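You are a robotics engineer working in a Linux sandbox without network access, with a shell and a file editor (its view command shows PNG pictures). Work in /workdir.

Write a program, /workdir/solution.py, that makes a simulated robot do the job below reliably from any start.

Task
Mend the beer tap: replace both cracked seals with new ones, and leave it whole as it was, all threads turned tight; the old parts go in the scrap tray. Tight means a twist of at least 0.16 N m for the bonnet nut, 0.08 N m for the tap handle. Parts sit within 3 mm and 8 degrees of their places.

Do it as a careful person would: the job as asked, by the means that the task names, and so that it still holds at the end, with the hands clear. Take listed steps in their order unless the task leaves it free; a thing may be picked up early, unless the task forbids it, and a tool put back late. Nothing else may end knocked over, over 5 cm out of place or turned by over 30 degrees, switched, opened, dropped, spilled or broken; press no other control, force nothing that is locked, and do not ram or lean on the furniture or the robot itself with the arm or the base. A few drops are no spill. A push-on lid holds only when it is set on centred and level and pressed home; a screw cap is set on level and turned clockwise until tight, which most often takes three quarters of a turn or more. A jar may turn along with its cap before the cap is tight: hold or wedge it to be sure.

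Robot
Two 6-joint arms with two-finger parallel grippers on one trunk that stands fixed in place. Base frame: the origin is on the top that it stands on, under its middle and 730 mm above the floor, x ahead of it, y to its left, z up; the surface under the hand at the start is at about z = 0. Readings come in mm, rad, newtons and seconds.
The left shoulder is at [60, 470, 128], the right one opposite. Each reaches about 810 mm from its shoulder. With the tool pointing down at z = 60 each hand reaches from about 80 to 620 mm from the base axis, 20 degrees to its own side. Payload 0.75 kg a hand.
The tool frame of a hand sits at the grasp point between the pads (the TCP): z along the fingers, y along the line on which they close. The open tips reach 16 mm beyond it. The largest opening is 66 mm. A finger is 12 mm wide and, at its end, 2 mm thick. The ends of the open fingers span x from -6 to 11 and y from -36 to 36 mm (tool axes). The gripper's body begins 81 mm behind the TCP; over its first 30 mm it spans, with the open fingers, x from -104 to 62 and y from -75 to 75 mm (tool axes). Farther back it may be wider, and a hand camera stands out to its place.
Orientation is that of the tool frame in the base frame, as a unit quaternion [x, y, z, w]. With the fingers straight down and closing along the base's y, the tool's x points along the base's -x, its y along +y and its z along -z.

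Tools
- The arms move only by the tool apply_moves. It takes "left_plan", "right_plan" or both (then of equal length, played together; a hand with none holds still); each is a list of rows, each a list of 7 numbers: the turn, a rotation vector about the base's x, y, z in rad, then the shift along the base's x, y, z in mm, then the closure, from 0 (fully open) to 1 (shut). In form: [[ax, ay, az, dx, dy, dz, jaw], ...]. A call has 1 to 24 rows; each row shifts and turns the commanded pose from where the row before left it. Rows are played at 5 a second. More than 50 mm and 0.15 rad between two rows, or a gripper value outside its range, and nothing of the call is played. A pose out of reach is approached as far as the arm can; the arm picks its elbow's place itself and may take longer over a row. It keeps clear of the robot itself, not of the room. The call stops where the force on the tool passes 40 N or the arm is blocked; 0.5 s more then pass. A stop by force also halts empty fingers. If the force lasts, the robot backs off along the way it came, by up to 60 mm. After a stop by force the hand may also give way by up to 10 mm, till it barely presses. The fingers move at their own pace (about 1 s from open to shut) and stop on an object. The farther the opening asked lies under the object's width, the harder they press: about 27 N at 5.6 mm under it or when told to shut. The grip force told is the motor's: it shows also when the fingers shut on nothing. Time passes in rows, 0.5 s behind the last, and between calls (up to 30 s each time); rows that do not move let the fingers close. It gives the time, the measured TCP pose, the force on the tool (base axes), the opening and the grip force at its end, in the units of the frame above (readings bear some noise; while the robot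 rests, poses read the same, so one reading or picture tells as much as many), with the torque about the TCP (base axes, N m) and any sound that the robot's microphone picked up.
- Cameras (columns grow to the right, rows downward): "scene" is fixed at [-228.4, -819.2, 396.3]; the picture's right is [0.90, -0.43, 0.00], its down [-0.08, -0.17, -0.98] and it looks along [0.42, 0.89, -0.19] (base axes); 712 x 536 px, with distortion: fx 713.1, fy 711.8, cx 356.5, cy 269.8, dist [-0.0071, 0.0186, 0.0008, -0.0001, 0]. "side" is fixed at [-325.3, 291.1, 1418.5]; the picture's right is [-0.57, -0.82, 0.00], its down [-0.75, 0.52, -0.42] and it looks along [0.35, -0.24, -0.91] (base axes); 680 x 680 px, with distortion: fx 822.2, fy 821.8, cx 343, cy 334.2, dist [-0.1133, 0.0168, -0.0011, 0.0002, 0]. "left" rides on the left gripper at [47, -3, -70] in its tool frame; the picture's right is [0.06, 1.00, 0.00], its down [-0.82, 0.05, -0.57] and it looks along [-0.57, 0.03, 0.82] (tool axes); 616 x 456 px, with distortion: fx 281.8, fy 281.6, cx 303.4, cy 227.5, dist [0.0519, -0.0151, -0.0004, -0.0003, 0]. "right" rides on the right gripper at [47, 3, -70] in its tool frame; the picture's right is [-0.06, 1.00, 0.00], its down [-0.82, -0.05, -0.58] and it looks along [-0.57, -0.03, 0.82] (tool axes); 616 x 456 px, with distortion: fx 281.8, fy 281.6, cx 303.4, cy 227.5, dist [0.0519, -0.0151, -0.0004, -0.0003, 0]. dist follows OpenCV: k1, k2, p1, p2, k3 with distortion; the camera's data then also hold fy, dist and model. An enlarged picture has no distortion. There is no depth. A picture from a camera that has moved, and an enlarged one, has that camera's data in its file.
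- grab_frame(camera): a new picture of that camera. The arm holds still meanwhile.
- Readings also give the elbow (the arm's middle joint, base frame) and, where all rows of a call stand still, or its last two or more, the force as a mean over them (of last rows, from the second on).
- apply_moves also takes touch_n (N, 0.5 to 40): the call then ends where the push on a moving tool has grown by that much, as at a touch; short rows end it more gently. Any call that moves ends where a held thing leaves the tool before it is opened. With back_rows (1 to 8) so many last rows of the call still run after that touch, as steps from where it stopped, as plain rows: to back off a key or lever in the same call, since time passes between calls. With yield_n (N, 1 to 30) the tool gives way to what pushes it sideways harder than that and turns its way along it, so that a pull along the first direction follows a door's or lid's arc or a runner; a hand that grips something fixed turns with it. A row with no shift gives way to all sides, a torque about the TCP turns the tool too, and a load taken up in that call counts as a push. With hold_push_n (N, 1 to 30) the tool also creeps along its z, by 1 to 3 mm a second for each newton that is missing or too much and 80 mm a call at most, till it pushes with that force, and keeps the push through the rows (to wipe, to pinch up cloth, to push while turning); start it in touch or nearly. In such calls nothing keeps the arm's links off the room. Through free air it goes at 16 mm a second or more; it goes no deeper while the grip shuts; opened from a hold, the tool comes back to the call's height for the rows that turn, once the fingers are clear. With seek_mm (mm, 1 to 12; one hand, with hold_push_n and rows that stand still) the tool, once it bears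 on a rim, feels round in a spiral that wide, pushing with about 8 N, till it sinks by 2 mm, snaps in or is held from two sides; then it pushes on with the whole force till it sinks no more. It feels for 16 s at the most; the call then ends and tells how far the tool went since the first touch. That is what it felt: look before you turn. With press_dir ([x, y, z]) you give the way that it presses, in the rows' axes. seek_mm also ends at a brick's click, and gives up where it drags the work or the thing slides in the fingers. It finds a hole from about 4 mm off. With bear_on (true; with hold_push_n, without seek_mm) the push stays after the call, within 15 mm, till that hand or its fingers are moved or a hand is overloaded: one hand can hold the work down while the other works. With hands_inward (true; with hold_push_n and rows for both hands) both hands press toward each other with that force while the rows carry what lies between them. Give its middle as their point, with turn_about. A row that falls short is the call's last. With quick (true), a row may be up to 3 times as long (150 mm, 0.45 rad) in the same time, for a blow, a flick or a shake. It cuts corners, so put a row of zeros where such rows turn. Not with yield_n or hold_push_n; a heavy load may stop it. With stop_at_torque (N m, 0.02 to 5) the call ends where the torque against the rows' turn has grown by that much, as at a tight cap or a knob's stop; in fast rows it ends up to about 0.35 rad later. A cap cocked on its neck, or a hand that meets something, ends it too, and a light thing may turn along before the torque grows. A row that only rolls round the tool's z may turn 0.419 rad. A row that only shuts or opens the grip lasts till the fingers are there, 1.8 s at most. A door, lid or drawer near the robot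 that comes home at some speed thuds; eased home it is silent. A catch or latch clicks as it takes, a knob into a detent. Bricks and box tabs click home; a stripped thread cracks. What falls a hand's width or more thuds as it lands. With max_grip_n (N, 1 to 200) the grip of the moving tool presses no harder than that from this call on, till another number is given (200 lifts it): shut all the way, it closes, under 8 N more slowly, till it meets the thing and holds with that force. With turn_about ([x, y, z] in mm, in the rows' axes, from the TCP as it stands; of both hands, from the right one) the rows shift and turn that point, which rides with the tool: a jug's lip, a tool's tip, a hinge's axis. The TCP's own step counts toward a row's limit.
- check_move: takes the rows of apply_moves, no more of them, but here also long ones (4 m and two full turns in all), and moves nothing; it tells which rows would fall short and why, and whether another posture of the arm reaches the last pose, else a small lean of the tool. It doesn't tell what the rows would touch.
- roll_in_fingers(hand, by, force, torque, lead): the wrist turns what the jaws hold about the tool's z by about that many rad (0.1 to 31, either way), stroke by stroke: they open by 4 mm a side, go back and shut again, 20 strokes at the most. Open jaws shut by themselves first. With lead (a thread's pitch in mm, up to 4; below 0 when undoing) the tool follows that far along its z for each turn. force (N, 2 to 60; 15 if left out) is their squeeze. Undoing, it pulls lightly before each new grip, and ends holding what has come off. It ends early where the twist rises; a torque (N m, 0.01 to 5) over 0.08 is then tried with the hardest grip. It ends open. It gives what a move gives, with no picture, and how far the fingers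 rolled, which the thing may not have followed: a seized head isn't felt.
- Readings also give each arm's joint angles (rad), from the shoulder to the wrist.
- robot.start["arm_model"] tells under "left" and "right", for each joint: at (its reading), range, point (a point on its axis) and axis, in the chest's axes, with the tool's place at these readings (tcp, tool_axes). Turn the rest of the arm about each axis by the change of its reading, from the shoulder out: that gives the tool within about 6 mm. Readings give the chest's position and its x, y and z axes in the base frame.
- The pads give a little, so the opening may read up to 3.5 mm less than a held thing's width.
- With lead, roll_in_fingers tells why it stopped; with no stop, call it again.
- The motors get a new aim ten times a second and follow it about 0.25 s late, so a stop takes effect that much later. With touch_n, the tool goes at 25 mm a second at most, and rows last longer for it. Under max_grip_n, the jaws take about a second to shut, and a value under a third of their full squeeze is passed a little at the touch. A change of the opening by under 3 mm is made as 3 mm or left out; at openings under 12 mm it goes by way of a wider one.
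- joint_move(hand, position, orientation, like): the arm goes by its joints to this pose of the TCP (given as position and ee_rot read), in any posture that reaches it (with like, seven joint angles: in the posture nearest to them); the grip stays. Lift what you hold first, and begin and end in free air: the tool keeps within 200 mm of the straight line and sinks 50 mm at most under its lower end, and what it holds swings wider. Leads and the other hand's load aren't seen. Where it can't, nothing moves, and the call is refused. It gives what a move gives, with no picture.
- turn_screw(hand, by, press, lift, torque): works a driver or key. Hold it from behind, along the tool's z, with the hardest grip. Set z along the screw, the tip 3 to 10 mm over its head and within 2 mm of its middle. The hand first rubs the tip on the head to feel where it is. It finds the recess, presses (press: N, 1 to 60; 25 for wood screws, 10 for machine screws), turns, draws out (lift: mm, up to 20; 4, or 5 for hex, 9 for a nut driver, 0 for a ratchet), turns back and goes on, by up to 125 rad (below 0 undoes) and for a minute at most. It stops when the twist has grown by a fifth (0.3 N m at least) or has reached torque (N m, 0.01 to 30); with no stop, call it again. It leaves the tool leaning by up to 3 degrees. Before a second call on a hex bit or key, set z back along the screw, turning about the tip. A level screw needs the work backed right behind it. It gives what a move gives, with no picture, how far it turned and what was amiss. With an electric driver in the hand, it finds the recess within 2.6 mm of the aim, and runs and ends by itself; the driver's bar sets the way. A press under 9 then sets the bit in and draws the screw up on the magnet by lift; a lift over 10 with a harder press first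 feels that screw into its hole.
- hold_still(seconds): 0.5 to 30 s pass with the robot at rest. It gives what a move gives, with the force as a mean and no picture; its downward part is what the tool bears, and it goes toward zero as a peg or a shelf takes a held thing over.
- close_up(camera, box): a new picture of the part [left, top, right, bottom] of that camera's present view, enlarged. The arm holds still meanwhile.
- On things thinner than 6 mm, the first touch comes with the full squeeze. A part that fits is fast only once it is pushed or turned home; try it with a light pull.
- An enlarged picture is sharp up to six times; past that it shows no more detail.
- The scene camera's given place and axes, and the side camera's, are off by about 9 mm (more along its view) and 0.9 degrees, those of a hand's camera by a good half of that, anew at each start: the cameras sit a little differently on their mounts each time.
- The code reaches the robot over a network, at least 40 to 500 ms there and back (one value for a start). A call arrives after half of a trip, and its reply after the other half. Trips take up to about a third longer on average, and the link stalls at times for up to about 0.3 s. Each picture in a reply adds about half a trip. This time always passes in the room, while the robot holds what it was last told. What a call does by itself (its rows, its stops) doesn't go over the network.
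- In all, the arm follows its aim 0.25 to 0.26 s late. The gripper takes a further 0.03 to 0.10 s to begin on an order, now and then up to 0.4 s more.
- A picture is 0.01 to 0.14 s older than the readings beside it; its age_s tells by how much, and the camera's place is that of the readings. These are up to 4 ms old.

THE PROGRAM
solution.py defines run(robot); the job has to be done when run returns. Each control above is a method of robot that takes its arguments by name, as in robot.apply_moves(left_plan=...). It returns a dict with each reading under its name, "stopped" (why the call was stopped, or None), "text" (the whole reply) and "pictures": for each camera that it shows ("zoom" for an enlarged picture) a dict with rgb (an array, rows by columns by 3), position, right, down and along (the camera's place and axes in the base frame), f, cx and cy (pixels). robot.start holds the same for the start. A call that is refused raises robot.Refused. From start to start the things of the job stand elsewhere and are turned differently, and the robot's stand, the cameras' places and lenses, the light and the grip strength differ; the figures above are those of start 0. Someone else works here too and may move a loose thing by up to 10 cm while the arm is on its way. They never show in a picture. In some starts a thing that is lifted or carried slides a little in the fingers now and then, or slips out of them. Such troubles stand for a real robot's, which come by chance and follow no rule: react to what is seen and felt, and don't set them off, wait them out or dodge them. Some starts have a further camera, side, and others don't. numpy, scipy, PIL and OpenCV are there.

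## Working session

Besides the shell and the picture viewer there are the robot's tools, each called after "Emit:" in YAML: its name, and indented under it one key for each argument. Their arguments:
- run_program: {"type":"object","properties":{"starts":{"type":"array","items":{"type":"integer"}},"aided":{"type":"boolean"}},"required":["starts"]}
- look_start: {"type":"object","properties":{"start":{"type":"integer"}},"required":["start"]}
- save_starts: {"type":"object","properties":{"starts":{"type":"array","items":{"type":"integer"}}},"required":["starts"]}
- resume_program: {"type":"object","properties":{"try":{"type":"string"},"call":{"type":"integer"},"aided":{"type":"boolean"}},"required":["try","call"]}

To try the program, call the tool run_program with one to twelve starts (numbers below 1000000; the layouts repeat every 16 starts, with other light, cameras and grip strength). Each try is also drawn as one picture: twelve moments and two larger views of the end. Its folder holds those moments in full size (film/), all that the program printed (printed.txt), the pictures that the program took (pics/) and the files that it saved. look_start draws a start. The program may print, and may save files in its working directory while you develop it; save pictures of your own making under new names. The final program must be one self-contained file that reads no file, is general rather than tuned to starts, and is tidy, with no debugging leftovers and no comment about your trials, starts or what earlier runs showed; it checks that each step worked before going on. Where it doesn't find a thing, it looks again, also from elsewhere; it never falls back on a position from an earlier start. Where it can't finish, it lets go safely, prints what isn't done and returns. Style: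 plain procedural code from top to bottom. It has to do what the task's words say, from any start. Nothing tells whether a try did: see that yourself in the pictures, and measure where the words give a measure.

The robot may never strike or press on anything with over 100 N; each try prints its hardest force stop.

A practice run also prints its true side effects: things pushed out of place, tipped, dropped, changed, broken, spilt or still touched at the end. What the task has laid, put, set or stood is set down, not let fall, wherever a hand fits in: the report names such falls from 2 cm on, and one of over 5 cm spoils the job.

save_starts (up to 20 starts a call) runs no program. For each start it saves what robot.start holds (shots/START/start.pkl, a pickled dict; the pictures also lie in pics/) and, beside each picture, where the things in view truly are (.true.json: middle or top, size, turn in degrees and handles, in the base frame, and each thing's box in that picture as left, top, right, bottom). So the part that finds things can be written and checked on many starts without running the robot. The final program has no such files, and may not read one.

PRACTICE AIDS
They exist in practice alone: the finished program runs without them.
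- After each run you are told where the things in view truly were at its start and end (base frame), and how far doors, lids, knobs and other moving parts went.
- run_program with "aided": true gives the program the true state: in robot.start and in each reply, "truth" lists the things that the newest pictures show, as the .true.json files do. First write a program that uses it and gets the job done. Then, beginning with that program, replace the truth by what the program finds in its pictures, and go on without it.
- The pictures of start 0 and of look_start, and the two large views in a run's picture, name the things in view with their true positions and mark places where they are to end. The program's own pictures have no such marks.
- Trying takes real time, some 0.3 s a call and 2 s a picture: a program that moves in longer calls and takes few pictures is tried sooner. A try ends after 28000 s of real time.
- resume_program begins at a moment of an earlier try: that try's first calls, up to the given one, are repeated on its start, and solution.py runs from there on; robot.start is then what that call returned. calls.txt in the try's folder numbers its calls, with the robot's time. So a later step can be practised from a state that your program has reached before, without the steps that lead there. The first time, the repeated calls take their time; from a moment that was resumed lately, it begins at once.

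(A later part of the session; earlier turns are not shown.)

```bash
cd /workdir; cat src/a_geom.py src/b_things.py src/c_edges.py
```

```text
"""Mend the beer tap: strip it, scrap both cracked seals, fit the new ones and screw it together again.

Everything is located with the hand cameras by fitting edge models to their pictures. The tap is fixed,
so each sight of it also tells how far a hand truly is from where its motors read it.
Lengths are in mm, angles in rad; poses are 4 x 4 matrices.
"""
from itertools import islice, product
from types import SimpleNamespace

import cv2
import numpy as np
from scipy.spatial.transform import Rotation
from devlog import note, keep, audit  # DEV


class Trouble(Exception):
    """A step could not be done."""


# ---------------------------------------------------------------- geometry
X, Y, Z = np.eye(3)


def rot(v):
    return Rotation.from_rotvec(v).as_matrix()


def rotvec(R):
    return Rotation.from_matrix(R).as_rotvec()


def frame(p=(0, 0, 0), R=np.eye(3)):
    T = np.eye(4)
    T[:3, :3], T[:3, 3] = R, p
    return T


def inv(T):
    return frame(-T[:3, :3].T @ T[:3, 3], T[:3, :3].T)


def carry(T, points):
    return np.asarray(points, float) @ T[:3, :3].T + T[:3, 3]


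def norm(v):
    return np.linalg.norm(v, axis=-1)


def unit(v):
    v = np.asarray(v, float)
    return v / (norm(v)[..., None] + 1e-12)


def wrap(angle):
    return (angle + np.pi) % (2 * np.pi) - np.pi


def turn_between(a, b):
    """Rotation vector of the shortest turn that takes direction a to direction b."""
    axis = np.cross(a, b)
    return unit(axis) * np.arctan2(norm(axis), np.dot(a, b))


def on_table(x, y, yaw=0.0, z=0.0):
    return frame([x, y, z], rot(yaw * Z))


def raised(T, height):
    return frame(height * Z) @ T


def tilt_of(T):
    return norm(turn_between(Z, T[:3, 2]))


def heading(T):
    return np.arctan2(T[1, 0], T[0, 0])


def tool_pose(point, yaw, lean=(0, 0, 0)):
    """The tool pointing down, turned by yaw about the vertical and then leant by a rotation vector."""
    return frame(point, rot(lean) @ rot(yaw * Z) @ np.diag([-1.0, 1, -1]))


# ---------------------------------------------------------------- the things and their edges
ANY, GREY, SHINY, DARK, RED = range(5)
NO = None
NECK_TOP = 88.5
NOWHERE = frame(-2000 * Z)


def line(a, b, out, kind, n):
    """Edge samples as rows: point, tangent, direction away from the thing, kind."""
    a, b = np.array(a, float), np.array(b, float)
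    t = (np.arange(n)[:, None] + 0.5) / n
    return np.hstack([a + t * (b - a), np.tile([*unit(b - a), *out, kind], (n, 1))])


def circle(centre, radius, kind, n, sign=1):
    a = (np.arange(n) + 0.5) * 2 * np.pi / n
    radial = np.column_stack([np.cos(a), np.sin(a), 0 * a])
    return np.column_stack([centre + radius * radial, np.cross(Z, radial), sign * radial, np.full(n, kind)])


def rectangle(x0, x1, y, z, kind, step):
    nx, ny = int((x1 - x0) / step) + 2, int(2 * y / step) + 2
    return np.vstack([line((x0, -y, z), (x1, -y, z), -Y, kind, nx), line((x0, y, z), (x1, y, z), Y, kind, nx),
                      line((x0, -y, z), (x0, y, z), -X, kind, ny), line((x1, -y, z), (x1, y, z), X, kind, ny)])


def carry_edges(T, edges):
    return np.hstack([carry(T, edges[:, :3]), edges[:, 3:6] @ T[:3, :3].T, edges[:, 6:9] @ T[:3, :3].T, edges[:, 9:]])


def lathe_edges(profile, eye):
    """Rims and outlines of a turned shape. Profile rows, outside up and inside down: radius, height, kind of rim, kind of outline."""
    rows = [np.zeros((0, 10))]
    top = max(range(len(profile)), key=lambda i: profile[i][1])
    for i, (r, z, rim, outline) in enumerate(profile):
        if rim is not None:
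            rows.append(circle(z * Z, r, rim, int(16 + 2.5 * r), 1 if i <= top else -1))
        if outline is not None:
            r2, z2 = profile[i + 1][:2]
            spread = np.arccos(np.clip((r + (r2 - r) / (z2 - z) * (eye[2] - z)) / norm(eye[:2]), -1, 1))
            for a in np.arctan2(eye[1], eye[0]) + np.array([-spread, spread]) if spread else ():
                radial = np.array([np.cos(a), np.sin(a), 0])
                rows.append(line(r * radial + z * Z, r2 * radial + z2 * Z, radial, outline, int(1 + abs(z2 - z) / 2)))
    return np.vstack(rows)


def in_lathe(profile, points):
    r, z = norm(points[..., :2]), points[..., 2]
    inside = np.zeros(r.shape, bool)
    for a, b in zip(profile, profile[1:] + profile[:1]):
        if a[1] != b[1]:
            inside ^= ((a[1] > z) != (b[1] > z)) & (r < a[0] + (z - a[1]) * (b[0] - a[0]) / (b[1] - a[1]))
    return inside


def box_distance(box, points):
    beyond = np.maximum(box[0] - points, points - box[1])
    return norm(np.maximum(beyond, 0)) + np.minimum(beyond.max(-1), 0)


def corners(box):
    return np.array([[x, y, z] for x in box[:, 0] for y in box[:, 1] for z in box[:, 2]])


class Thing(SimpleNamespace):
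    """A record that equals only itself."""
    __eq__, __ne__ = object.__eq__, object.__ne__


def make(name, pose, lathes=(), blocks=(), lines=np.zeros((0, 10)), **facts):
    """A thing of turned shapes (profile, pose), blocks (lowest and highest corner) and further edges."""
    blocks = [np.array(block, float) for block in blocks]
    bounds = list(blocks)
    for profile, T in lathes:
        r, z = np.array([row[:2] for row in profile]).T
        ends = carry(T, corners(np.array([[-r.max(), -r.max(), z.min()], [r.max(), r.max(), z.max()]])))
        bounds.append(np.array([ends.min(0), ends.max(0)]))
    return Thing(name=name, pose=pose, lathes=lathes, blocks=blocks, lines=lines, bounds=bounds, **facts)


def make_tap(pose):
    """Plate, bracket and body. Its frame: on the table under the neck, x toward the bracket."""
    body = [(0, -55, NO, NO), (19.75, -55, NO, NO), (19.75, -53, NO, ANY), (19.75, -37, NO, NO), (12.4, -37, NO, ANY), (12.4, -20, NO, NO),
            (14.9, -14, NO, ANY), (14.9, 25.8, NO, ANY), (8.9, 34, NO, NO), (0, 34, NO, NO)]
    neck = [(0, 55, NO, NO), (13.5, 55, NO, NO), (13.5, 70, NO, ANY), (13.5, NECK_TOP, ANY, NO), (7.2, NECK_TOP, NO, NO), (7.2, 92.5, NO, NO),
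            (6.2, 92.5, ANY, NO), (6.2, 70, NO, NO), (0, 70, NO, NO)]
    screws = [circle(np.array([x, y, 7.7]), 3.8, ANY, 12) for x in (-22, 71.8) for y in (-46.9, 46.9)]
    return make("tap", pose, [(body, frame(54 * Z, rot(-np.pi / 2 * Y))), (neck, frame())],
                [[(-35, -59, 0), (85, 59, 5.5)], [(56.4, -28.6, 0), (62.6, 28.6, 82.8)], [(-66, -9, 15), (-38, 9, 64)]],
                np.vstack([rectangle(-35.5, 85.2, 59.8, 6.2, GREY, 4), rectangle(55.9, 63.1, 29.1, 83.3, ANY, 2.5), *screws]))


def make_part(name, profile, askew=None, least_share=0.55, **facts):
    """A turned part, its frame at the middle of the face it rests on. On the tap that face is seat mm above the table.

    It is gripped hold mm above that face, where it is width wide, by the point pad of the tool, with a force of squeeze.
    Loose, it may lie at any of its tilts; on the tap it may stand askew. It counts as seen where least_share of its edges are found.
    """
    return make(name, NOWHERE, [(profile, frame())], soft=facts["looks"] == RED, askew=askew, least_share=least_share, **facts)


def make_handle():
    dome = [(7.7 + 6.7 * np.cos(a), 62.6 + 6.7 * np.sin(a), NO, DARK) for a in np.radians([-5, 2, 8, 14, *range(18, 56, 2), 64, 74])]
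    profile = [(0, 0, NO, NO), (10.45, 0, ANY, ANY), (10.45, 11.4, ANY, NO), (9.83, 11.41, NO, DARK), *dome, (7.6, 69.3, NO, NO), (0, 69.3, NO, NO)]
    return make_part("tap handle", profile, looks=DARK, tilts=(0, 1.5), seat=140.7, hold=57, pad=(0, 0, 0), width=27.5, squeeze=30,
                     thread=5.5, tight=0.08, askew=frame(1.5 * X, rot(0.04 * Y)))


def make_nut():
    profile = [(18.88, 0, ANY, ANY), (18.88, 34.4, ANY, NO), (13.84, 39.4, ANY, NO), (5.62, 39.4, ANY, NO), (5.62, 0, NO, NO)]
    return make_part("bonnet nut", profile, looks=SHINY, tilts=(0, np.pi / 2, np.pi), seat=84.1, hold=27, pad=(0, 0, 0), width=37.8, squeeze=30,
                     thread=4.6, tight=0.16)


def make_lever():
    profile = [(0, -27, NO, NO), (2.4, -27, NO, NO), (2.4, 0, NO, NO), (9.9, 0, SHINY, NO), (11.5, 2.7, SHINY, SHINY), (11.5, 7.3, SHINY, NO),
               (9.9, 10, ANY, NO), (7, 10, NO, NO), (7, 14, NO, NO), (4, 18.3, NO, ANY), (4, 48.8, NO, NO), (2.9, 50, ANY, NO), (0, 50, NO, NO)]
    return make_part("lever", profile, looks=SHINY, tilts=(1.35, 1.75), seat=NECK_TOP + 10, hold=40, pad=(1.5, 0, 0), width=8, squeeze=30)


def make_seal(name, kind, seat, hold, squeeze):
    bore = RED if kind == RED else NO
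    profile = [(12.4, 0.6, kind, kind), (12.4, 9.4, kind, NO), (11.8, 10, NO, NO), (8.8, 10, NO, NO), (8.0, 9.4, bore, NO), (8.0, 0.6, bore, NO)]
    perched_on_spigot = frame([1.5, 0, 2.6], rot(0.23 * Y)) if seat == NECK_TOP else None
    return make_part(name, profile, looks=kind, tilts=(0, 0.55, np.pi / 2), seat=seat, hold=hold, pad=(2.9, 0, 15), width=25, squeeze=squeeze,
                     askew=perched_on_spigot, least_share=0.35)


def make_tray():
    walls = [[(-65, -50, 0), (-62, 50, 25)], [(62, -50, 0), (65, 50, 25)], [(-65, -50, 0), (65, -47, 25)], [(-65, 47, 0), (65, 50, 25)]]
    return make("scrap tray", NOWHERE, blocks=[[(-65, -50, 0), (65, 50, 0.5)]] + walls)


def make_block():
    return make("spares block", NOWHERE, blocks=[[(-60, -33, 0), (60, 33, 15)], [(-38, -8, 0), (38, 8, 28)]])


def make_leaflet():
    """Its frame: at the middle of its lower edge, x into its face, z up along the face."""
    return make("leaflet", NOWHERE, blocks=[[(0, -212, 0), (120, 212, 330)]])


def make_robot():
    """The camera mast and the feet of the arms."""
    return make("robot", frame(), blocks=[[(-45, -45, 0), (45, 45, 50)], [(-36, -36, 0), (36, 36, 110)], [(-150, -25, 0), (15, 25, 500)],
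                                          [(-140, 370, 0), (160, 570, 130)], [(-140, -570, 0), (160, -370, 130)]])


def make_gripper(pose):
    return make("gripper", pose, blocks=[[(-31, -56, -80), (31, 56, 16)], [(-112, -78, -260), (72, 78, -70)]])


def finger_edges(gap):
    """The edges of both fingers that a hand's own camera sees, in the tool frame."""
    edges = []
    for side in (-1, 1):
        near, far, outer, heel, far_heel = (np.array([[7.4, -0.07, 16.05], [-1.96, -0.04, 15.8], [7.86, 1.66, 16], [13.8, 14.9, -14],
                                                      [-12.82, 2.96, -14]]) + Y * gap / 2) * [1, side, 1]
        edges += [line(near + 0.1 * (far - near), far + 0.1 * (near - far), Z, DARK, 16), line(outer + 0.04 * (heel - outer), heel, X, DARK, 30),
                  line(far + 0.04 * (far_heel - far), far_heel, -side * Y, DARK, 30)]
    return np.vstack(edges)


def finger_points(gap, side):
    """Points on one finger's surface, from its tip to near its root, in the tool frame."""
    sections = np.array([[16, -2, 8, 0, 2], [-14, -13.5, 14, 0, 15], [-45, -31, 29, 0, 23], [-62, -28, 26, 0, 23]])
    points = []
    for z in (16, 10, 3, -5, -14, -24, -34, -45, -62):
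        x0, x1, y0, y1 = (np.interp(-z, -sections[:, 0], column) for column in sections.T[1:])
        points += [(x, side * (gap / 2 + y), z) for x in (x0, (x0 + x1) / 2, x1) for y in (y0, y1)]
    return np.array(points)


def gripper_points(gap):
    """Points on the fingers, the rail, both cameras and the wrist, in the tool frame."""
    def lattice(xs, ys, zs):
        return np.array([(x, y, z) for x in xs for y in ys for z in zs], float)
    return np.vstack([finger_points(gap, 1), finger_points(gap, -1),
                      lattice((-33, 0, 33), (-78, -52, -26, 26, 52, 78), (-80, -112)), lattice((45, 72), (-12, 12), (-70, -96)),
                      lattice((-55, -84, -112), (-22, 0, 22), (-105, -150)), lattice((-40, 40), (-40, 40), (-150, -200))])


# ---------------------------------------------------------------- fitting edges to a picture
def pixels(view, points):
    cam = carry(inv(view.pose), points)
    return view.f * cam[..., :2] / np.maximum(cam[..., 2:], 1.0) + view.centre


def in_view(view, uv, margin=4):
    h, w = view.hidden.shape
    u, v = uv[..., 0], uv[..., 1]
    return (u > margin) & (u < w - margin) & (v > margin) & (v < h - margin) & (
        view.hidden[np.clip(v, 0, h - 1).astype(int), np.clip(u, 0, w - 1).astype(int)] == 0)


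def sample(image, uv):
    return cv2.remap(image, uv.astype(np.float32), None, cv2.INTER_LINEAR, borderMode=cv2.BORDER_REPLICATE)


def response(change, kind):
    """How much a change of the channels, going outward, looks like an edge of each kind."""
    return np.choose(kind.astype(int), [norm(change), change[..., 1], norm(change), change[..., 0], -change[..., 2]])


def place_edges(view, edges):
    """Pixels and outward normals of edge samples."""
    uv = pixels(view, edges[:, :3])
    normal = unit(pixels(view, edges[:, :3] + 0.2 * edges[:, 3:6]) - uv)[:, ::-1] * [1, -1]
    outward = pixels(view, edges[:, :3] + 0.2 * edges[:, 6:9]) - uv
    return uv, normal * np.where(np.sum(normal * outward, 1) < 0, -1, 1)[:, None]


def is_inside(thing, points):
    points = carry(inv(thing.pose), points)
    return np.any([in_lathe(profile, carry(inv(T), points)) for profile, T in thing.lathes]
                  + [np.all((points > block[0]) & (points < block[1]), -1) for block in thing.blocks], 0)


def seen_edges(view, thing, others=()):
    """The edge samples of a thing, in its frame, that neither it nor one of the others hides. Shiny, dark and red edges count only as outlines."""
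    eye = view.pose[:3, 3]
    edges = np.vstack([thing.lines] + [carry_edges(T, lathe_edges(profile, carry(inv(thing.pose @ T), eye))) for profile, T in thing.lathes])
    points = carry(thing.pose, edges[:, :3] + 0.3 * edges[:, 6:9])[:, None]
    steps = np.r_[1:20, 20:220:3][:, None] * unit(eye - points)
    faint = (edges[:, 9] >= SHINY) & is_inside(thing, points - steps[:, :30]).any(1)
    return edges[~faint & ~np.any([is_inside(solid, points + steps) for solid in [thing, *others]], (0, 2))]


def search_edges(view, uv, normal, kind, reach):
    """Offset along its normal to the likeliest edge near each sample, and that edge's strength."""
    s = np.arange(-np.ceil(2 * reach) - 2, np.ceil(2 * reach) + 3)
    profile = np.mean([sample(view.channels, (uv + side * normal[:, ::-1] * [1, -1])[:, None] + s[:, None] * normal[:, None])
                       for side in (-1.5, 0, 1.5)], 0)
    e = response(profile[:, 2:] - profile[:, :-2], kind[:, None])
    left, mid, right, s = e[:, :-2], e[:, 1:-1], e[:, 2:], s[2:-2]
    merit = np.where((mid > left) & (mid >= right), np.sqrt(np.clip(mid, 0, 0.5)), 0) * np.exp(-0.5 * (s / reach) ** 2)
    rows, best = np.arange(len(uv)), merit.argmax(1)
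    left, mid, right = left[rows, best], mid[rows, best], right[rows, best]
    offset = s[best] + np.clip(0.5 * (left - right) / np.minimum(left - 2 * mid + right, -1e-6), -0.5, 0.5)
    return offset, np.where(merit.max(1) > 0, mid, 0)


def edge_scores(view, uv, normal, kind, width):
    """How well each set of edge samples (first axis) lies on edges of the picture, from 0 to 1."""
    soft = cv2.GaussianBlur(view.channels, (0, 0), 0.6 * width)
    change = sample(soft, uv + width * normal) - sample(soft, uv - width * normal)
    return np.mean(np.clip(response(change, kind) / 0.25, -0.3, 1) * in_view(view, uv, 0), -1)


def slide_edges(view, T, edges, reach):
    """Shift the pose T across the view, by up to reach mm, to where its edges match best."""
    edges = carry_edges(T, edges)
    scale = view.f / carry(inv(view.pose), edges[:, :3])[:, 2].mean()
    uv, normal = place_edges(view, edges)
    step = max(1.5, reach * scale / 20)
    steps = np.arange(-(reach * scale // step), reach * scale // step + 1) * step
    grid = np.stack(np.meshgrid(steps, steps), -1).reshape(-1, 2)
    score = edge_scores(view, uv + grid[:, None], normal, edges[:, 9], step) * (1 - 0.1 * (norm(grid) / (reach * scale)) ** 2)
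    return frame(view.pose[:3, :2] @ grid[score.argmax()] / scale) @ T


def fit_edges(view, T, edges, prior, spread, pivot, reaches=(12, 8, 5, 3, 2, 1.5)):
    """Refine the pose T till the edges lie on the picture's. Returns it, the share of the edges that were found, and their number.

    spread is how far the pose may lie from prior: turns about pivot (rad), then shifts (mm), in the thing's axes.
    """
    pivot, weight = np.asarray(pivot, float), 1 / np.asarray(spread, float) ** 2
    for reach in reaches:
        uv, normal = place_edges(view, carry_edges(T, edges))
        seen = in_view(view, uv)
        if seen.sum() < 15:
            return prior, 0.0, 0
        points, normal = edges[seen, :3], normal[seen]
        offset, strength = search_edges(view, uv[seen], normal, edges[seen, 9], reach)
        target = uv[seen] + offset[:, None] * normal
        trust = np.clip((strength - 0.03) / 0.12, 0, 1)
        for _ in range(4):
            C = inv(view.pose) @ T
            cam = carry(C, points)
            error = np.sum((target - pixels(view, carry(T, points))) * normal, 1)
            pull = view.f / cam[:, 2:] * np.column_stack([normal, -np.sum(normal * cam[:, :2], 1) / cam[:, 2]]) @ C[:3, :3]
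            J = np.hstack([np.cross(points - pivot, pull), pull])
            w = trust / (1 + (error / (0.4 * reach + 0.2)) ** 2) ** 2 / (0.5 * reach + 1.5) ** 2
            D = inv(prior) @ T
            off = np.r_[rotvec(D[:3, :3]), carry(D, pivot) - pivot]
            step = np.linalg.solve(J.T @ (w[:, None] * J) + np.diag(weight), J.T @ (w * error) - weight * off)
            T = T @ frame(pivot + step[3:] - rot(step[:3]) @ pivot, rot(step[:3]))
    found = (np.abs(error) < 1.5) & (strength > 0.06)
    view.debug = getattr(view, "debug", []) + [(pixels(view, carry(T, points)), found)]  # DEV
    return T, found.mean(), int(found.sum())
```

```bash
cd /workdir; cat src/d_arm.py src/f_plan.py
```

```text
# ---------------------------------------------------------------- arms
UPPER_ARM, FOREARM, WRIST, LONGEST = 305.94, 300.0, 199.7, 599.0
WIDEST = 66.0
SLACK = 12  # how far friction lets a hand hang under the height it is sent to
MOST_LAG = np.array([8, 8, 14, 0.06, 0.06, 0.03])


def make_hand(robot, name, side):
    """A hand's true pose is the read one, shifted and twisted. Its command runs ahead of the read one by lag."""
    lens = robot.start["pictures"][name]
    return SimpleNamespace(name=name, side=side, shoulder=np.array([60, side * 470.0, 128]), shift=np.zeros(3), twist=np.eye(3),
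                           lag=np.zeros(6), jaw=0.0, held=None, grip=None, f=lens["f"], centre=np.array([lens["cx"], lens["cy"]]),
                           size=np.array(lens["rgb"].shape[1::-1]), gains=None, mount=None)


def joints_for(hand, T):
    """Waist, shoulder, elbow, forearm roll, wrist pitch and wrist roll that put the tool at T."""
    w = T[:3, 3] - WRIST * T[:3, 2] - hand.shoulder
    waist = np.arctan2(w[1], w[0])
    elbow = np.arccos(np.clip((w @ w - UPPER_ARM ** 2 - FOREARM ** 2) / (2 * UPPER_ARM * FOREARM), -1, 1))
    shoulder = np.arctan2(norm(w[:2]), w[2]) - np.arctan2(FOREARM * np.sin(elbow), UPPER_ARM + FOREARM * np.cos(elbow))
    M = (rot(waist * Z) @ rot((shoulder + elbow) * Y)).T @ T[:3, :3]
    return np.array([waist, shoulder, elbow, np.arctan2(M[1, 2], M[0, 2]), np.arccos(M[2, 2]), np.arctan2(M[2, 1], -M[2, 0])])


def true_pose(hand):
    return frame(hand.read[:3, 3] + hand.shift, hand.twist @ hand.read[:3, :3])


def as_read(hand, T):
    return frame(T[:3, 3] - hand.shift, hand.twist.T @ T[:3, :3])


def in_reach(hand, T, elbow=0.3):
    q = joints_for(hand, as_read(hand, T))
    past_mast = hand.side * q[0] > -np.pi / 2 or hand.side * T[1, 3] > 100
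    return past_mast and elbow < q[2] < 2.6 and 0.5 < q[4] < 2.12 and abs(q[5]) < 2.95


def lean_and_yaw(hand, T):
    """Split a tool orientation as tool_pose builds it, with the yaw that keeps the wrist inside its range."""
    lean = turn_between(-Z, T[:3, 2])
    y = rot(-lean) @ T[:3, 1]
    middle = joints_for(hand, T)[0]
    return lean, middle + wrap(np.arctan2(-y[0], y[1]) - middle)


def poses_between(hand, a, b, stride):
    """Poses along the straight way from a to b, the last one being b."""
    (lean_a, yaw_a), (lean_b, yaw_b) = lean_and_yaw(hand, a), lean_and_yaw(hand, b)
    turn = norm(lean_b - lean_a) + abs(yaw_b - yaw_a)
    n = int(max(norm(b[:3, 3] - a[:3, 3]) / stride, turn / 0.14)) + 1
    return [tool_pose(a[:3, 3] + t * (b[:3, 3] - a[:3, 3]), yaw_a + t * (yaw_b - yaw_a), lean_a + t * (lean_b - lean_a))
            for t in np.arange(1, n + 1) / n]


def take_readings(job, reply):
    for hand in job.hands:
        hand.read = frame(reply[hand.name + "_position"], Rotation.from_quat(reply[hand.name + "_ee_rot"]).as_matrix())
        hand.gap, hand.squeeze = reply[hand.name + "_finger_gap"], reply[hand.name + "_finger_force"]
        hand.push, hand.moment = reply[hand.name + "_wrist_force"][2], reply[hand.name + "_moment"][2]
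        if reply.get("stopped"):
            hand.aim = hand.read
        if hand.held:
            hand.held.pose = true_pose(hand) @ inv(hand.grip)


def play(job, hand, aims, **options):
    """Command these poses one after the other. Returns why the arm was stopped, or None."""
    for first in range(0, len(aims), 24):
        rows, last = [], hand.aim
        for aim in aims[first:first + 24]:
            rows.append([*rotvec(aim[:3, :3] @ last[:3, :3].T).tolist(), *(aim[:3, 3] - last[:3, 3]).tolist(), float(hand.jaw)])
            last = aim
        reply = job.robot.apply_moves(**{hand.name + "_plan": rows}, **options)
        hand.aim = last
        take_readings(job, reply)
        if reply["stopped"] or "out of reach" in reply["text"]:
            note("STOP", hand.name, reply["stopped"] or [k + v for k, v in reply.items() if "reach" in k])  # DEV
            hand.aim = hand.read
            for loser in job.hands:
                if loser.held and f"({loser.name} hand): the held thing left the tool" in reply["text"]:
                    part, loser.held = loser.held, None
                    raise Trouble(f"the {part.name} has slipped out of the fingers")
            return reply["stopped"] or "out of reach"
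    return None


def aim_for(hand, T):
    """The command that brings the tool to a true pose, or as near as the arm stretches. The straighter the arm, the more it sags."""
    sag = np.interp(joints_for(hand, T)[2], [0.7, 1.6], [9, 1])
    aim = frame(T[:3, 3] - hand.shift + hand.lag[:3] + sag * Z, rot(hand.lag[3:]) @ hand.twist.T @ T[:3, :3])
    arm = aim[:3, 3] - WRIST * aim[:3, 2] - hand.shoulder
    return frame(-max(norm(arm) - LONGEST, 0) * unit(arm)) @ aim


def steer(job, hand, targets, stride=40, **options):
    """Go along straight lines through true poses, and come to rest."""
    aims = [hand.aim]
    for target in targets:
        aims += poses_between(hand, aims[-1], aim_for(hand, target), stride)
    return play(job, hand, aims[1:] + aims[-1:], **options)


def settle(job, hand, target, tip=0.0, within=0.6):
    """Come down on a pose in free air, again and again, till the point that lies tip along the tool's z is right over its place.

    Friction lets the joints stick anywhere near their aim: each approach shakes them loose, and its miss corrects the next.
    """
    outward = unit([*(target[:2, 3] - hand.shoulder[:2]), 0])
    above = raised(target, 22) @ frame(R=rot(target[:3, :3].T @ (0.02 * outward)))
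    for attempt in range(12):
        steer(job, hand, [above, above, raised(target, 8), target], 7.5)
        now = true_pose(hand)
        error = np.r_[target[:3, 3] - now[:3, 3], rotvec(target[:3, :3] @ now[:3, :3].T)]
        hand.lag = np.clip(hand.lag + error - 0.5 * np.clip(error, -2, 2), -MOST_LAG, MOST_LAG)
        miss = carry(target, tip * Z) - carry(now, tip * Z)
        if max(norm(miss[:2]), abs(miss[2]) / 2.5) < within * (1 + attempt / 12):
            break
    audit(job, hand)  # DEV
    note("   settled", attempt, miss, "lag", hand.lag[:3], np.degrees(hand.lag[3:]), "elbow", joints_for(hand, hand.read)[2], np.degrees(rotvec(target[:3, :3] @ now[:3, :3].T)))  # DEV
    if max(norm(miss[:2]), abs(miss[2]) / 2.5) > 2 * within + 2:
        raise Trouble(f"the {hand.name} hand doesn't get where it is sent")


def open_jaws(job, hand, gap):
    hand.jaw, hand.held = 1 - min(gap / WIDEST, 1), None
    play(job, hand, [hand.aim] * 2, max_grip_n=200)


def shut_jaws(job, hand, force):
    hand.jaw = 1.0
    for _ in range(6):
        before = hand.gap
        play(job, hand, [hand.aim] * 2, max_grip_n=force)
        if before - hand.gap < 0.4:
            break


def squeeze_felt(job, hand):
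    forces = []
    for _ in range(3):
        play(job, hand, [hand.aim])
        forces.append(hand.squeeze)
    return np.mean(forces)


def pinch(job, hand, seal):
    """Close on a seal only as far as it takes to hold it, so that it keeps its shape. The jaws land only roughly where they are sent."""
    gap = seal.width - (3.6 if seal.soft else 2.8)
    for _ in range(6):
        open_jaws(job, hand, seal.width + 8)
        open_jaws(job, hand, gap)
        force = squeeze_felt(job, hand)
        note("   pinch", gap, hand.gap, force)  # DEV
        if 0.65 < force / seal.squeeze < 1.5:
            break
        gap += 0.5 * np.sign(force - seal.squeeze)


def swing_to(job, hand, target):
    """A move by the joints, after which the commanded pose is known exactly."""
    aim = aim_for(hand, target)
    take_readings(job, job.robot.joint_move(hand=hand.name, position=aim[:3, 3].tolist(),
                                            orientation=Rotation.from_matrix(aim[:3, :3]).as_quat().tolist()))
    hand.aim = aim


# ---------------------------------------------------------------- planning
SPINS = np.radians(np.arange(0, 360, 15))
UPRIGHT, LEANS, STEEP = (0,), np.radians([0, 8, -8, 16, -16, 24, -24, 32, -32]), np.radians([45, -45, 35, -35, 55, -55, 65, -65])
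DRAW = 24  # how far a closing finger draws a ring


def clearance(job, hand, poses, gap, skip=(), load=np.zeros((0, 3))):
    """How near the gripper, at each of these poses and with the points load in it, comes to anything."""
    body = np.vstack([gripper_points(gap), load])
    points = np.array([carry(T, body) for T in poses])
    nearest = 5 * points[..., 2].min(1)
    others = [make_gripper(true_pose(other)) for other in job.hands if other is not hand and other.held]
    for thing in [job.tap, job.leaflet, job.tray, job.block, job.robot_body] + job.parts + others:
        if thing not in skip:
            local = carry(inv(thing.pose), points)
            nearest = np.min([nearest] + [box_distance(box, local).min(1) for box in thing.bounds], 0)
    return nearest


def grip_on(part, spin, lean):
    """The tool's pose in a part's frame, spun about the part's axis and leant about the line on which the fingers close."""
    return frame(part.hold * Z, rot(spin * Z) @ rot(lean * Y) @ np.diag([-1.0, 1, -1])) @ frame(-np.array(part.pad))


def opening_for(part):
    return part.width + 16


def pose_costs(job, hand, part, poses, rise, gap=None):
    """How unfit each tool pose is for working on a part from rise mm above: infinite if out of reach or blocked."""
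    costs = np.full(len(poses), np.inf)
    fit = [i for i, T in enumerate(poses) if in_reach(hand, T) and in_reach(hand, raised(T, rise))]
    if fit:
        room = np.min([clearance(job, hand, [raised(poses[i], h) for i in fit], gap or opening_for(part), [part]) for h in (0, 15, rise)], 0)
        for i, free in zip(fit, room):
            elbow = joints_for(hand, as_read(hand, raised(poses[i], rise + 2 * SLACK)))[2]
            lean, yaw = lean_and_yaw(hand, poses[i])
            if free > 2.5:
                costs[i] = 30 / min(free, 15) + 8 * max(0.7 - elbow, 0) + 7 * norm(lean) + 0.3 * abs(wrap(yaw))
    return costs


def rise_for(job, part, pose):
    """How far a part at this pose has to be lifted to come clear."""
    if norm(pose[:2, 3] - job.tap.pose[:2, 3]) > 10:
        return 45
    tops = [outline_points(thing)[:, 2].max() for thing in [job.tap] + job.fitted if thing is not part]
    return max(max(tops) - pose[2, 3] - part.bounds[0][0, 2] + 18, 35)


def is_screened(things, eye, point):
    ray = np.linspace(point, eye, 60)[5:] + 8 * np.array([X, -X, Y, -Y])[:, None]
    return any(is_inside(thing, ray).any() for thing in things)


def best_grip(job, hand, part, goals, leans):
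    """The grip that keeps a part in sight and suits both where it lies and, spun as need be, one of its goals. Returns it with its cost.

    The lever is best gripped in line with its blade, which has the least room that way: it can't swivel across the pads.
    """
    best, screens = (None, np.inf), [thing for thing in [job.tap] + job.parts if thing is not part and part not in job.fitted]
    for lean in leans:
        grips = [grip_on(part, spin, lean) for spin in SPINS]
        costs = pose_costs(job, hand, part, [part.pose @ grip for grip in grips], rise_for(job, part, part.pose))
        costs += 6 * np.abs(np.cos(SPINS)) * (part is job.lever)
        for i in np.flatnonzero(costs < best[1]):
            costs[i] += 25 * is_screened(screens, (raised(part.pose @ grips[i], 35) @ hand.mount)[:3, 3], middle_of(part) + 5 * Z)
        if goals and costs.min() < best[1]:
            costs += pose_costs(job, hand, part, [goal @ grip for goal in goals for grip in grips], rise_for(job, part, goals[0])).min()
        if costs.min() < best[1]:
            best = grips[costs.argmin()], costs.min()
    return best


def best_hook(job, hand, ring):
    """The tool's pose in a ring's frame in which an open finger in its bore can best draw it out to where there is room, and the cost."""
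    level = frame(middle_of(ring) - 1.0 * Z)
    ways = [(level @ grip_on(ring, spin, lean), side * Y) for spin, lean, side in product(SPINS, LEANS[:7], (-1, 1))]
    costs = sum(pose_costs(job, hand, ring, [T @ frame((WIDEST / 2 + 1 + drawn) * way) for T, way in ways], 45, WIDEST) / 2
                for drawn in (0, DRAW))
    T, way = ways[costs.argmin()]
    return inv(ring.pose) @ T @ frame((WIDEST / 2 + 1) * way), costs.min()


def best_goal(job, hand, goals):
    """The first goal at which the hand can well put the held part, or else the best, spun about its axis to suit the hand."""
    best = None, np.inf
    for goal in goals:
        spun = [goal @ frame(R=rot(spin * Z)) for spin in SPINS]
        costs = pose_costs(job, hand, hand.held, [T @ hand.grip for T in spun], rise_for(job, hand.held, goal))
        if costs.min() < best[1]:
            best = spun[costs.argmin()], costs.min()
        if best[1] < 5 + 7 * tilt_of(hand.grip @ frame(R=rot(np.pi * X))):
            break
    if best[0] is None:
        raise Trouble(f"there is no way to bring the {hand.held.name} to its place")
    return best[0]


def lookout(job, hand, point, screens, asides=(0, 45)):
    """A clear pose near a point from which a hand's camera sees it past all of the screens; or None."""
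    outward = np.cross(unit([*(point[:2] - hand.shoulder[:2]), 0]), Z)
    for lean, further, aside in sorted(product((0, 0.35, 0.7), (0, 50, 100, 150), asides), key=lambda way: np.dot(way, [200, 1, 1])):
        poses = [tool_pose(point, yaw, lean * outward) @ frame([-aside, 0, -60 - further]) for yaw in sorted(wrap(SPINS[::2]), key=abs)]
        poses = [T for T in poses if in_reach(hand, T, 0.5)]
        for T, room in zip(poses, clearance(job, hand, poses, WIDEST) if poses else ()):
            if room > 15 and not is_screened(screens, (T @ hand.mount)[:3, 3], point):
                return T
    return None


def free_spots(job, part, hands, near):
    """Poses on bare table at which each of these hands has room to work on a part, the nearest to a point first."""
    cells, bare = TABLE[::4, ::4].reshape(-1, 3), job.bare[::4, ::4].ravel()
    room = np.min([bare + 20, norm(cells - job.tap.pose[:3, 3]) - 50, cells[:, 0] - 55], 0)
    for thing in [job.tap, job.leaflet, job.tray, job.block] + [other for other in job.parts if other is not part]:
        distance = np.min([box_distance(box, carry(inv(thing.pose), cells + 10 * Z)) for box in thing.bounds], 0)
        room = np.minimum(room, distance - 12 * (thing in job.parts or thing is job.leaflet))
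    order = np.argsort(norm(cells[:, :2] - near[:2]) - 4 * np.minimum(room, 60))
    for cell in cells[order[room[order] > 42]]:
        poses = [frame(cell) @ grip_on(part, spin, 0) for spin in SPINS[::2]]
        if all(pose_costs(job, hand, part, poses, 45).min() < 7 for hand in hands):
            yield frame(cell)


def tray_spots(job):
    return [job.tray.pose @ frame([x, y, 4]) for y in (0, 12, -12) for x in (24, -24, 0, 36, -36)
            if all(norm(carry(job.tray.pose, [x, y, 9]) - middle_of(part)) > 34 for part in job.parts)]


def routes(here, target):
    """Ways from one pose to another, as the corners between them: ever higher, and ever wider around the mast."""
    for bulge in (0, 50, 100, 150):
        for height in np.arange(min(here[2, 3], target[2, 3]), 370, 15):
            a, b = (raised(end, max(height - end[2, 3], 0)) for end in (here, target))
            t = np.clip(a[1, 3] / (a[1, 3] - b[1, 3] + 1e-9), 0.2, 0.8)
            yield [a] + [frame(a[:3, 3] + t * (b[:3, 3] - a[:3, 3]) + bulge * X, (b if t > 0.5 else a)[:3, :3])] * (bulge > 0) + [b]


def travel(job, hand, target):
    """Go up, across and down to a pose, no higher than it takes to stay clear. The other hand makes way first."""
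    for other in job.hands:
        if other is not hand and not other.parked:
            park(job, other)
    here, best = true_pose(hand), None
    load = carry(inv(here), outline_points(hand.held)) if hand.held else np.zeros((0, 3))
    for route in routes(here, target):
        poses = route[:1] + [T for a, b in zip(route, route[1:]) for T in poses_between(hand, a, b, 15)]
        places = np.array(poses)[:, :2, 3]
        enough = np.minimum(20, 2.5 + 0.3 * np.minimum(norm(places - places[0]), norm(places - places[-1])))
        spare = clearance(job, hand, [raised(T, -SLACK) for T in poses], hand.gap, [hand.held], load) - enough
        merit = min(spare.min(), 0) - 100 * np.mean([not in_reach(hand, T, 0.25) for T in poses])
        if best is None or merit > best[0] + 1:
            best = merit, route
        if merit > -1:
            break
    route = best[1]
    note("   travel", hand.name, target[:3, 3], "via", np.array(route)[:, 2, 3], "merit", best[0])  # DEV
    hand.parked = False
    stopped = steer(job, hand, route[:1] + route + route[-1:] + [target])
    if stopped:
        raise Trouble(f"the {hand.name} arm was stopped on its way: {stopped}")


def park(job, hand):
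    travel(job, hand, tool_pose([230, hand.side * 360, 200], 0))
    hand.parked = True
```

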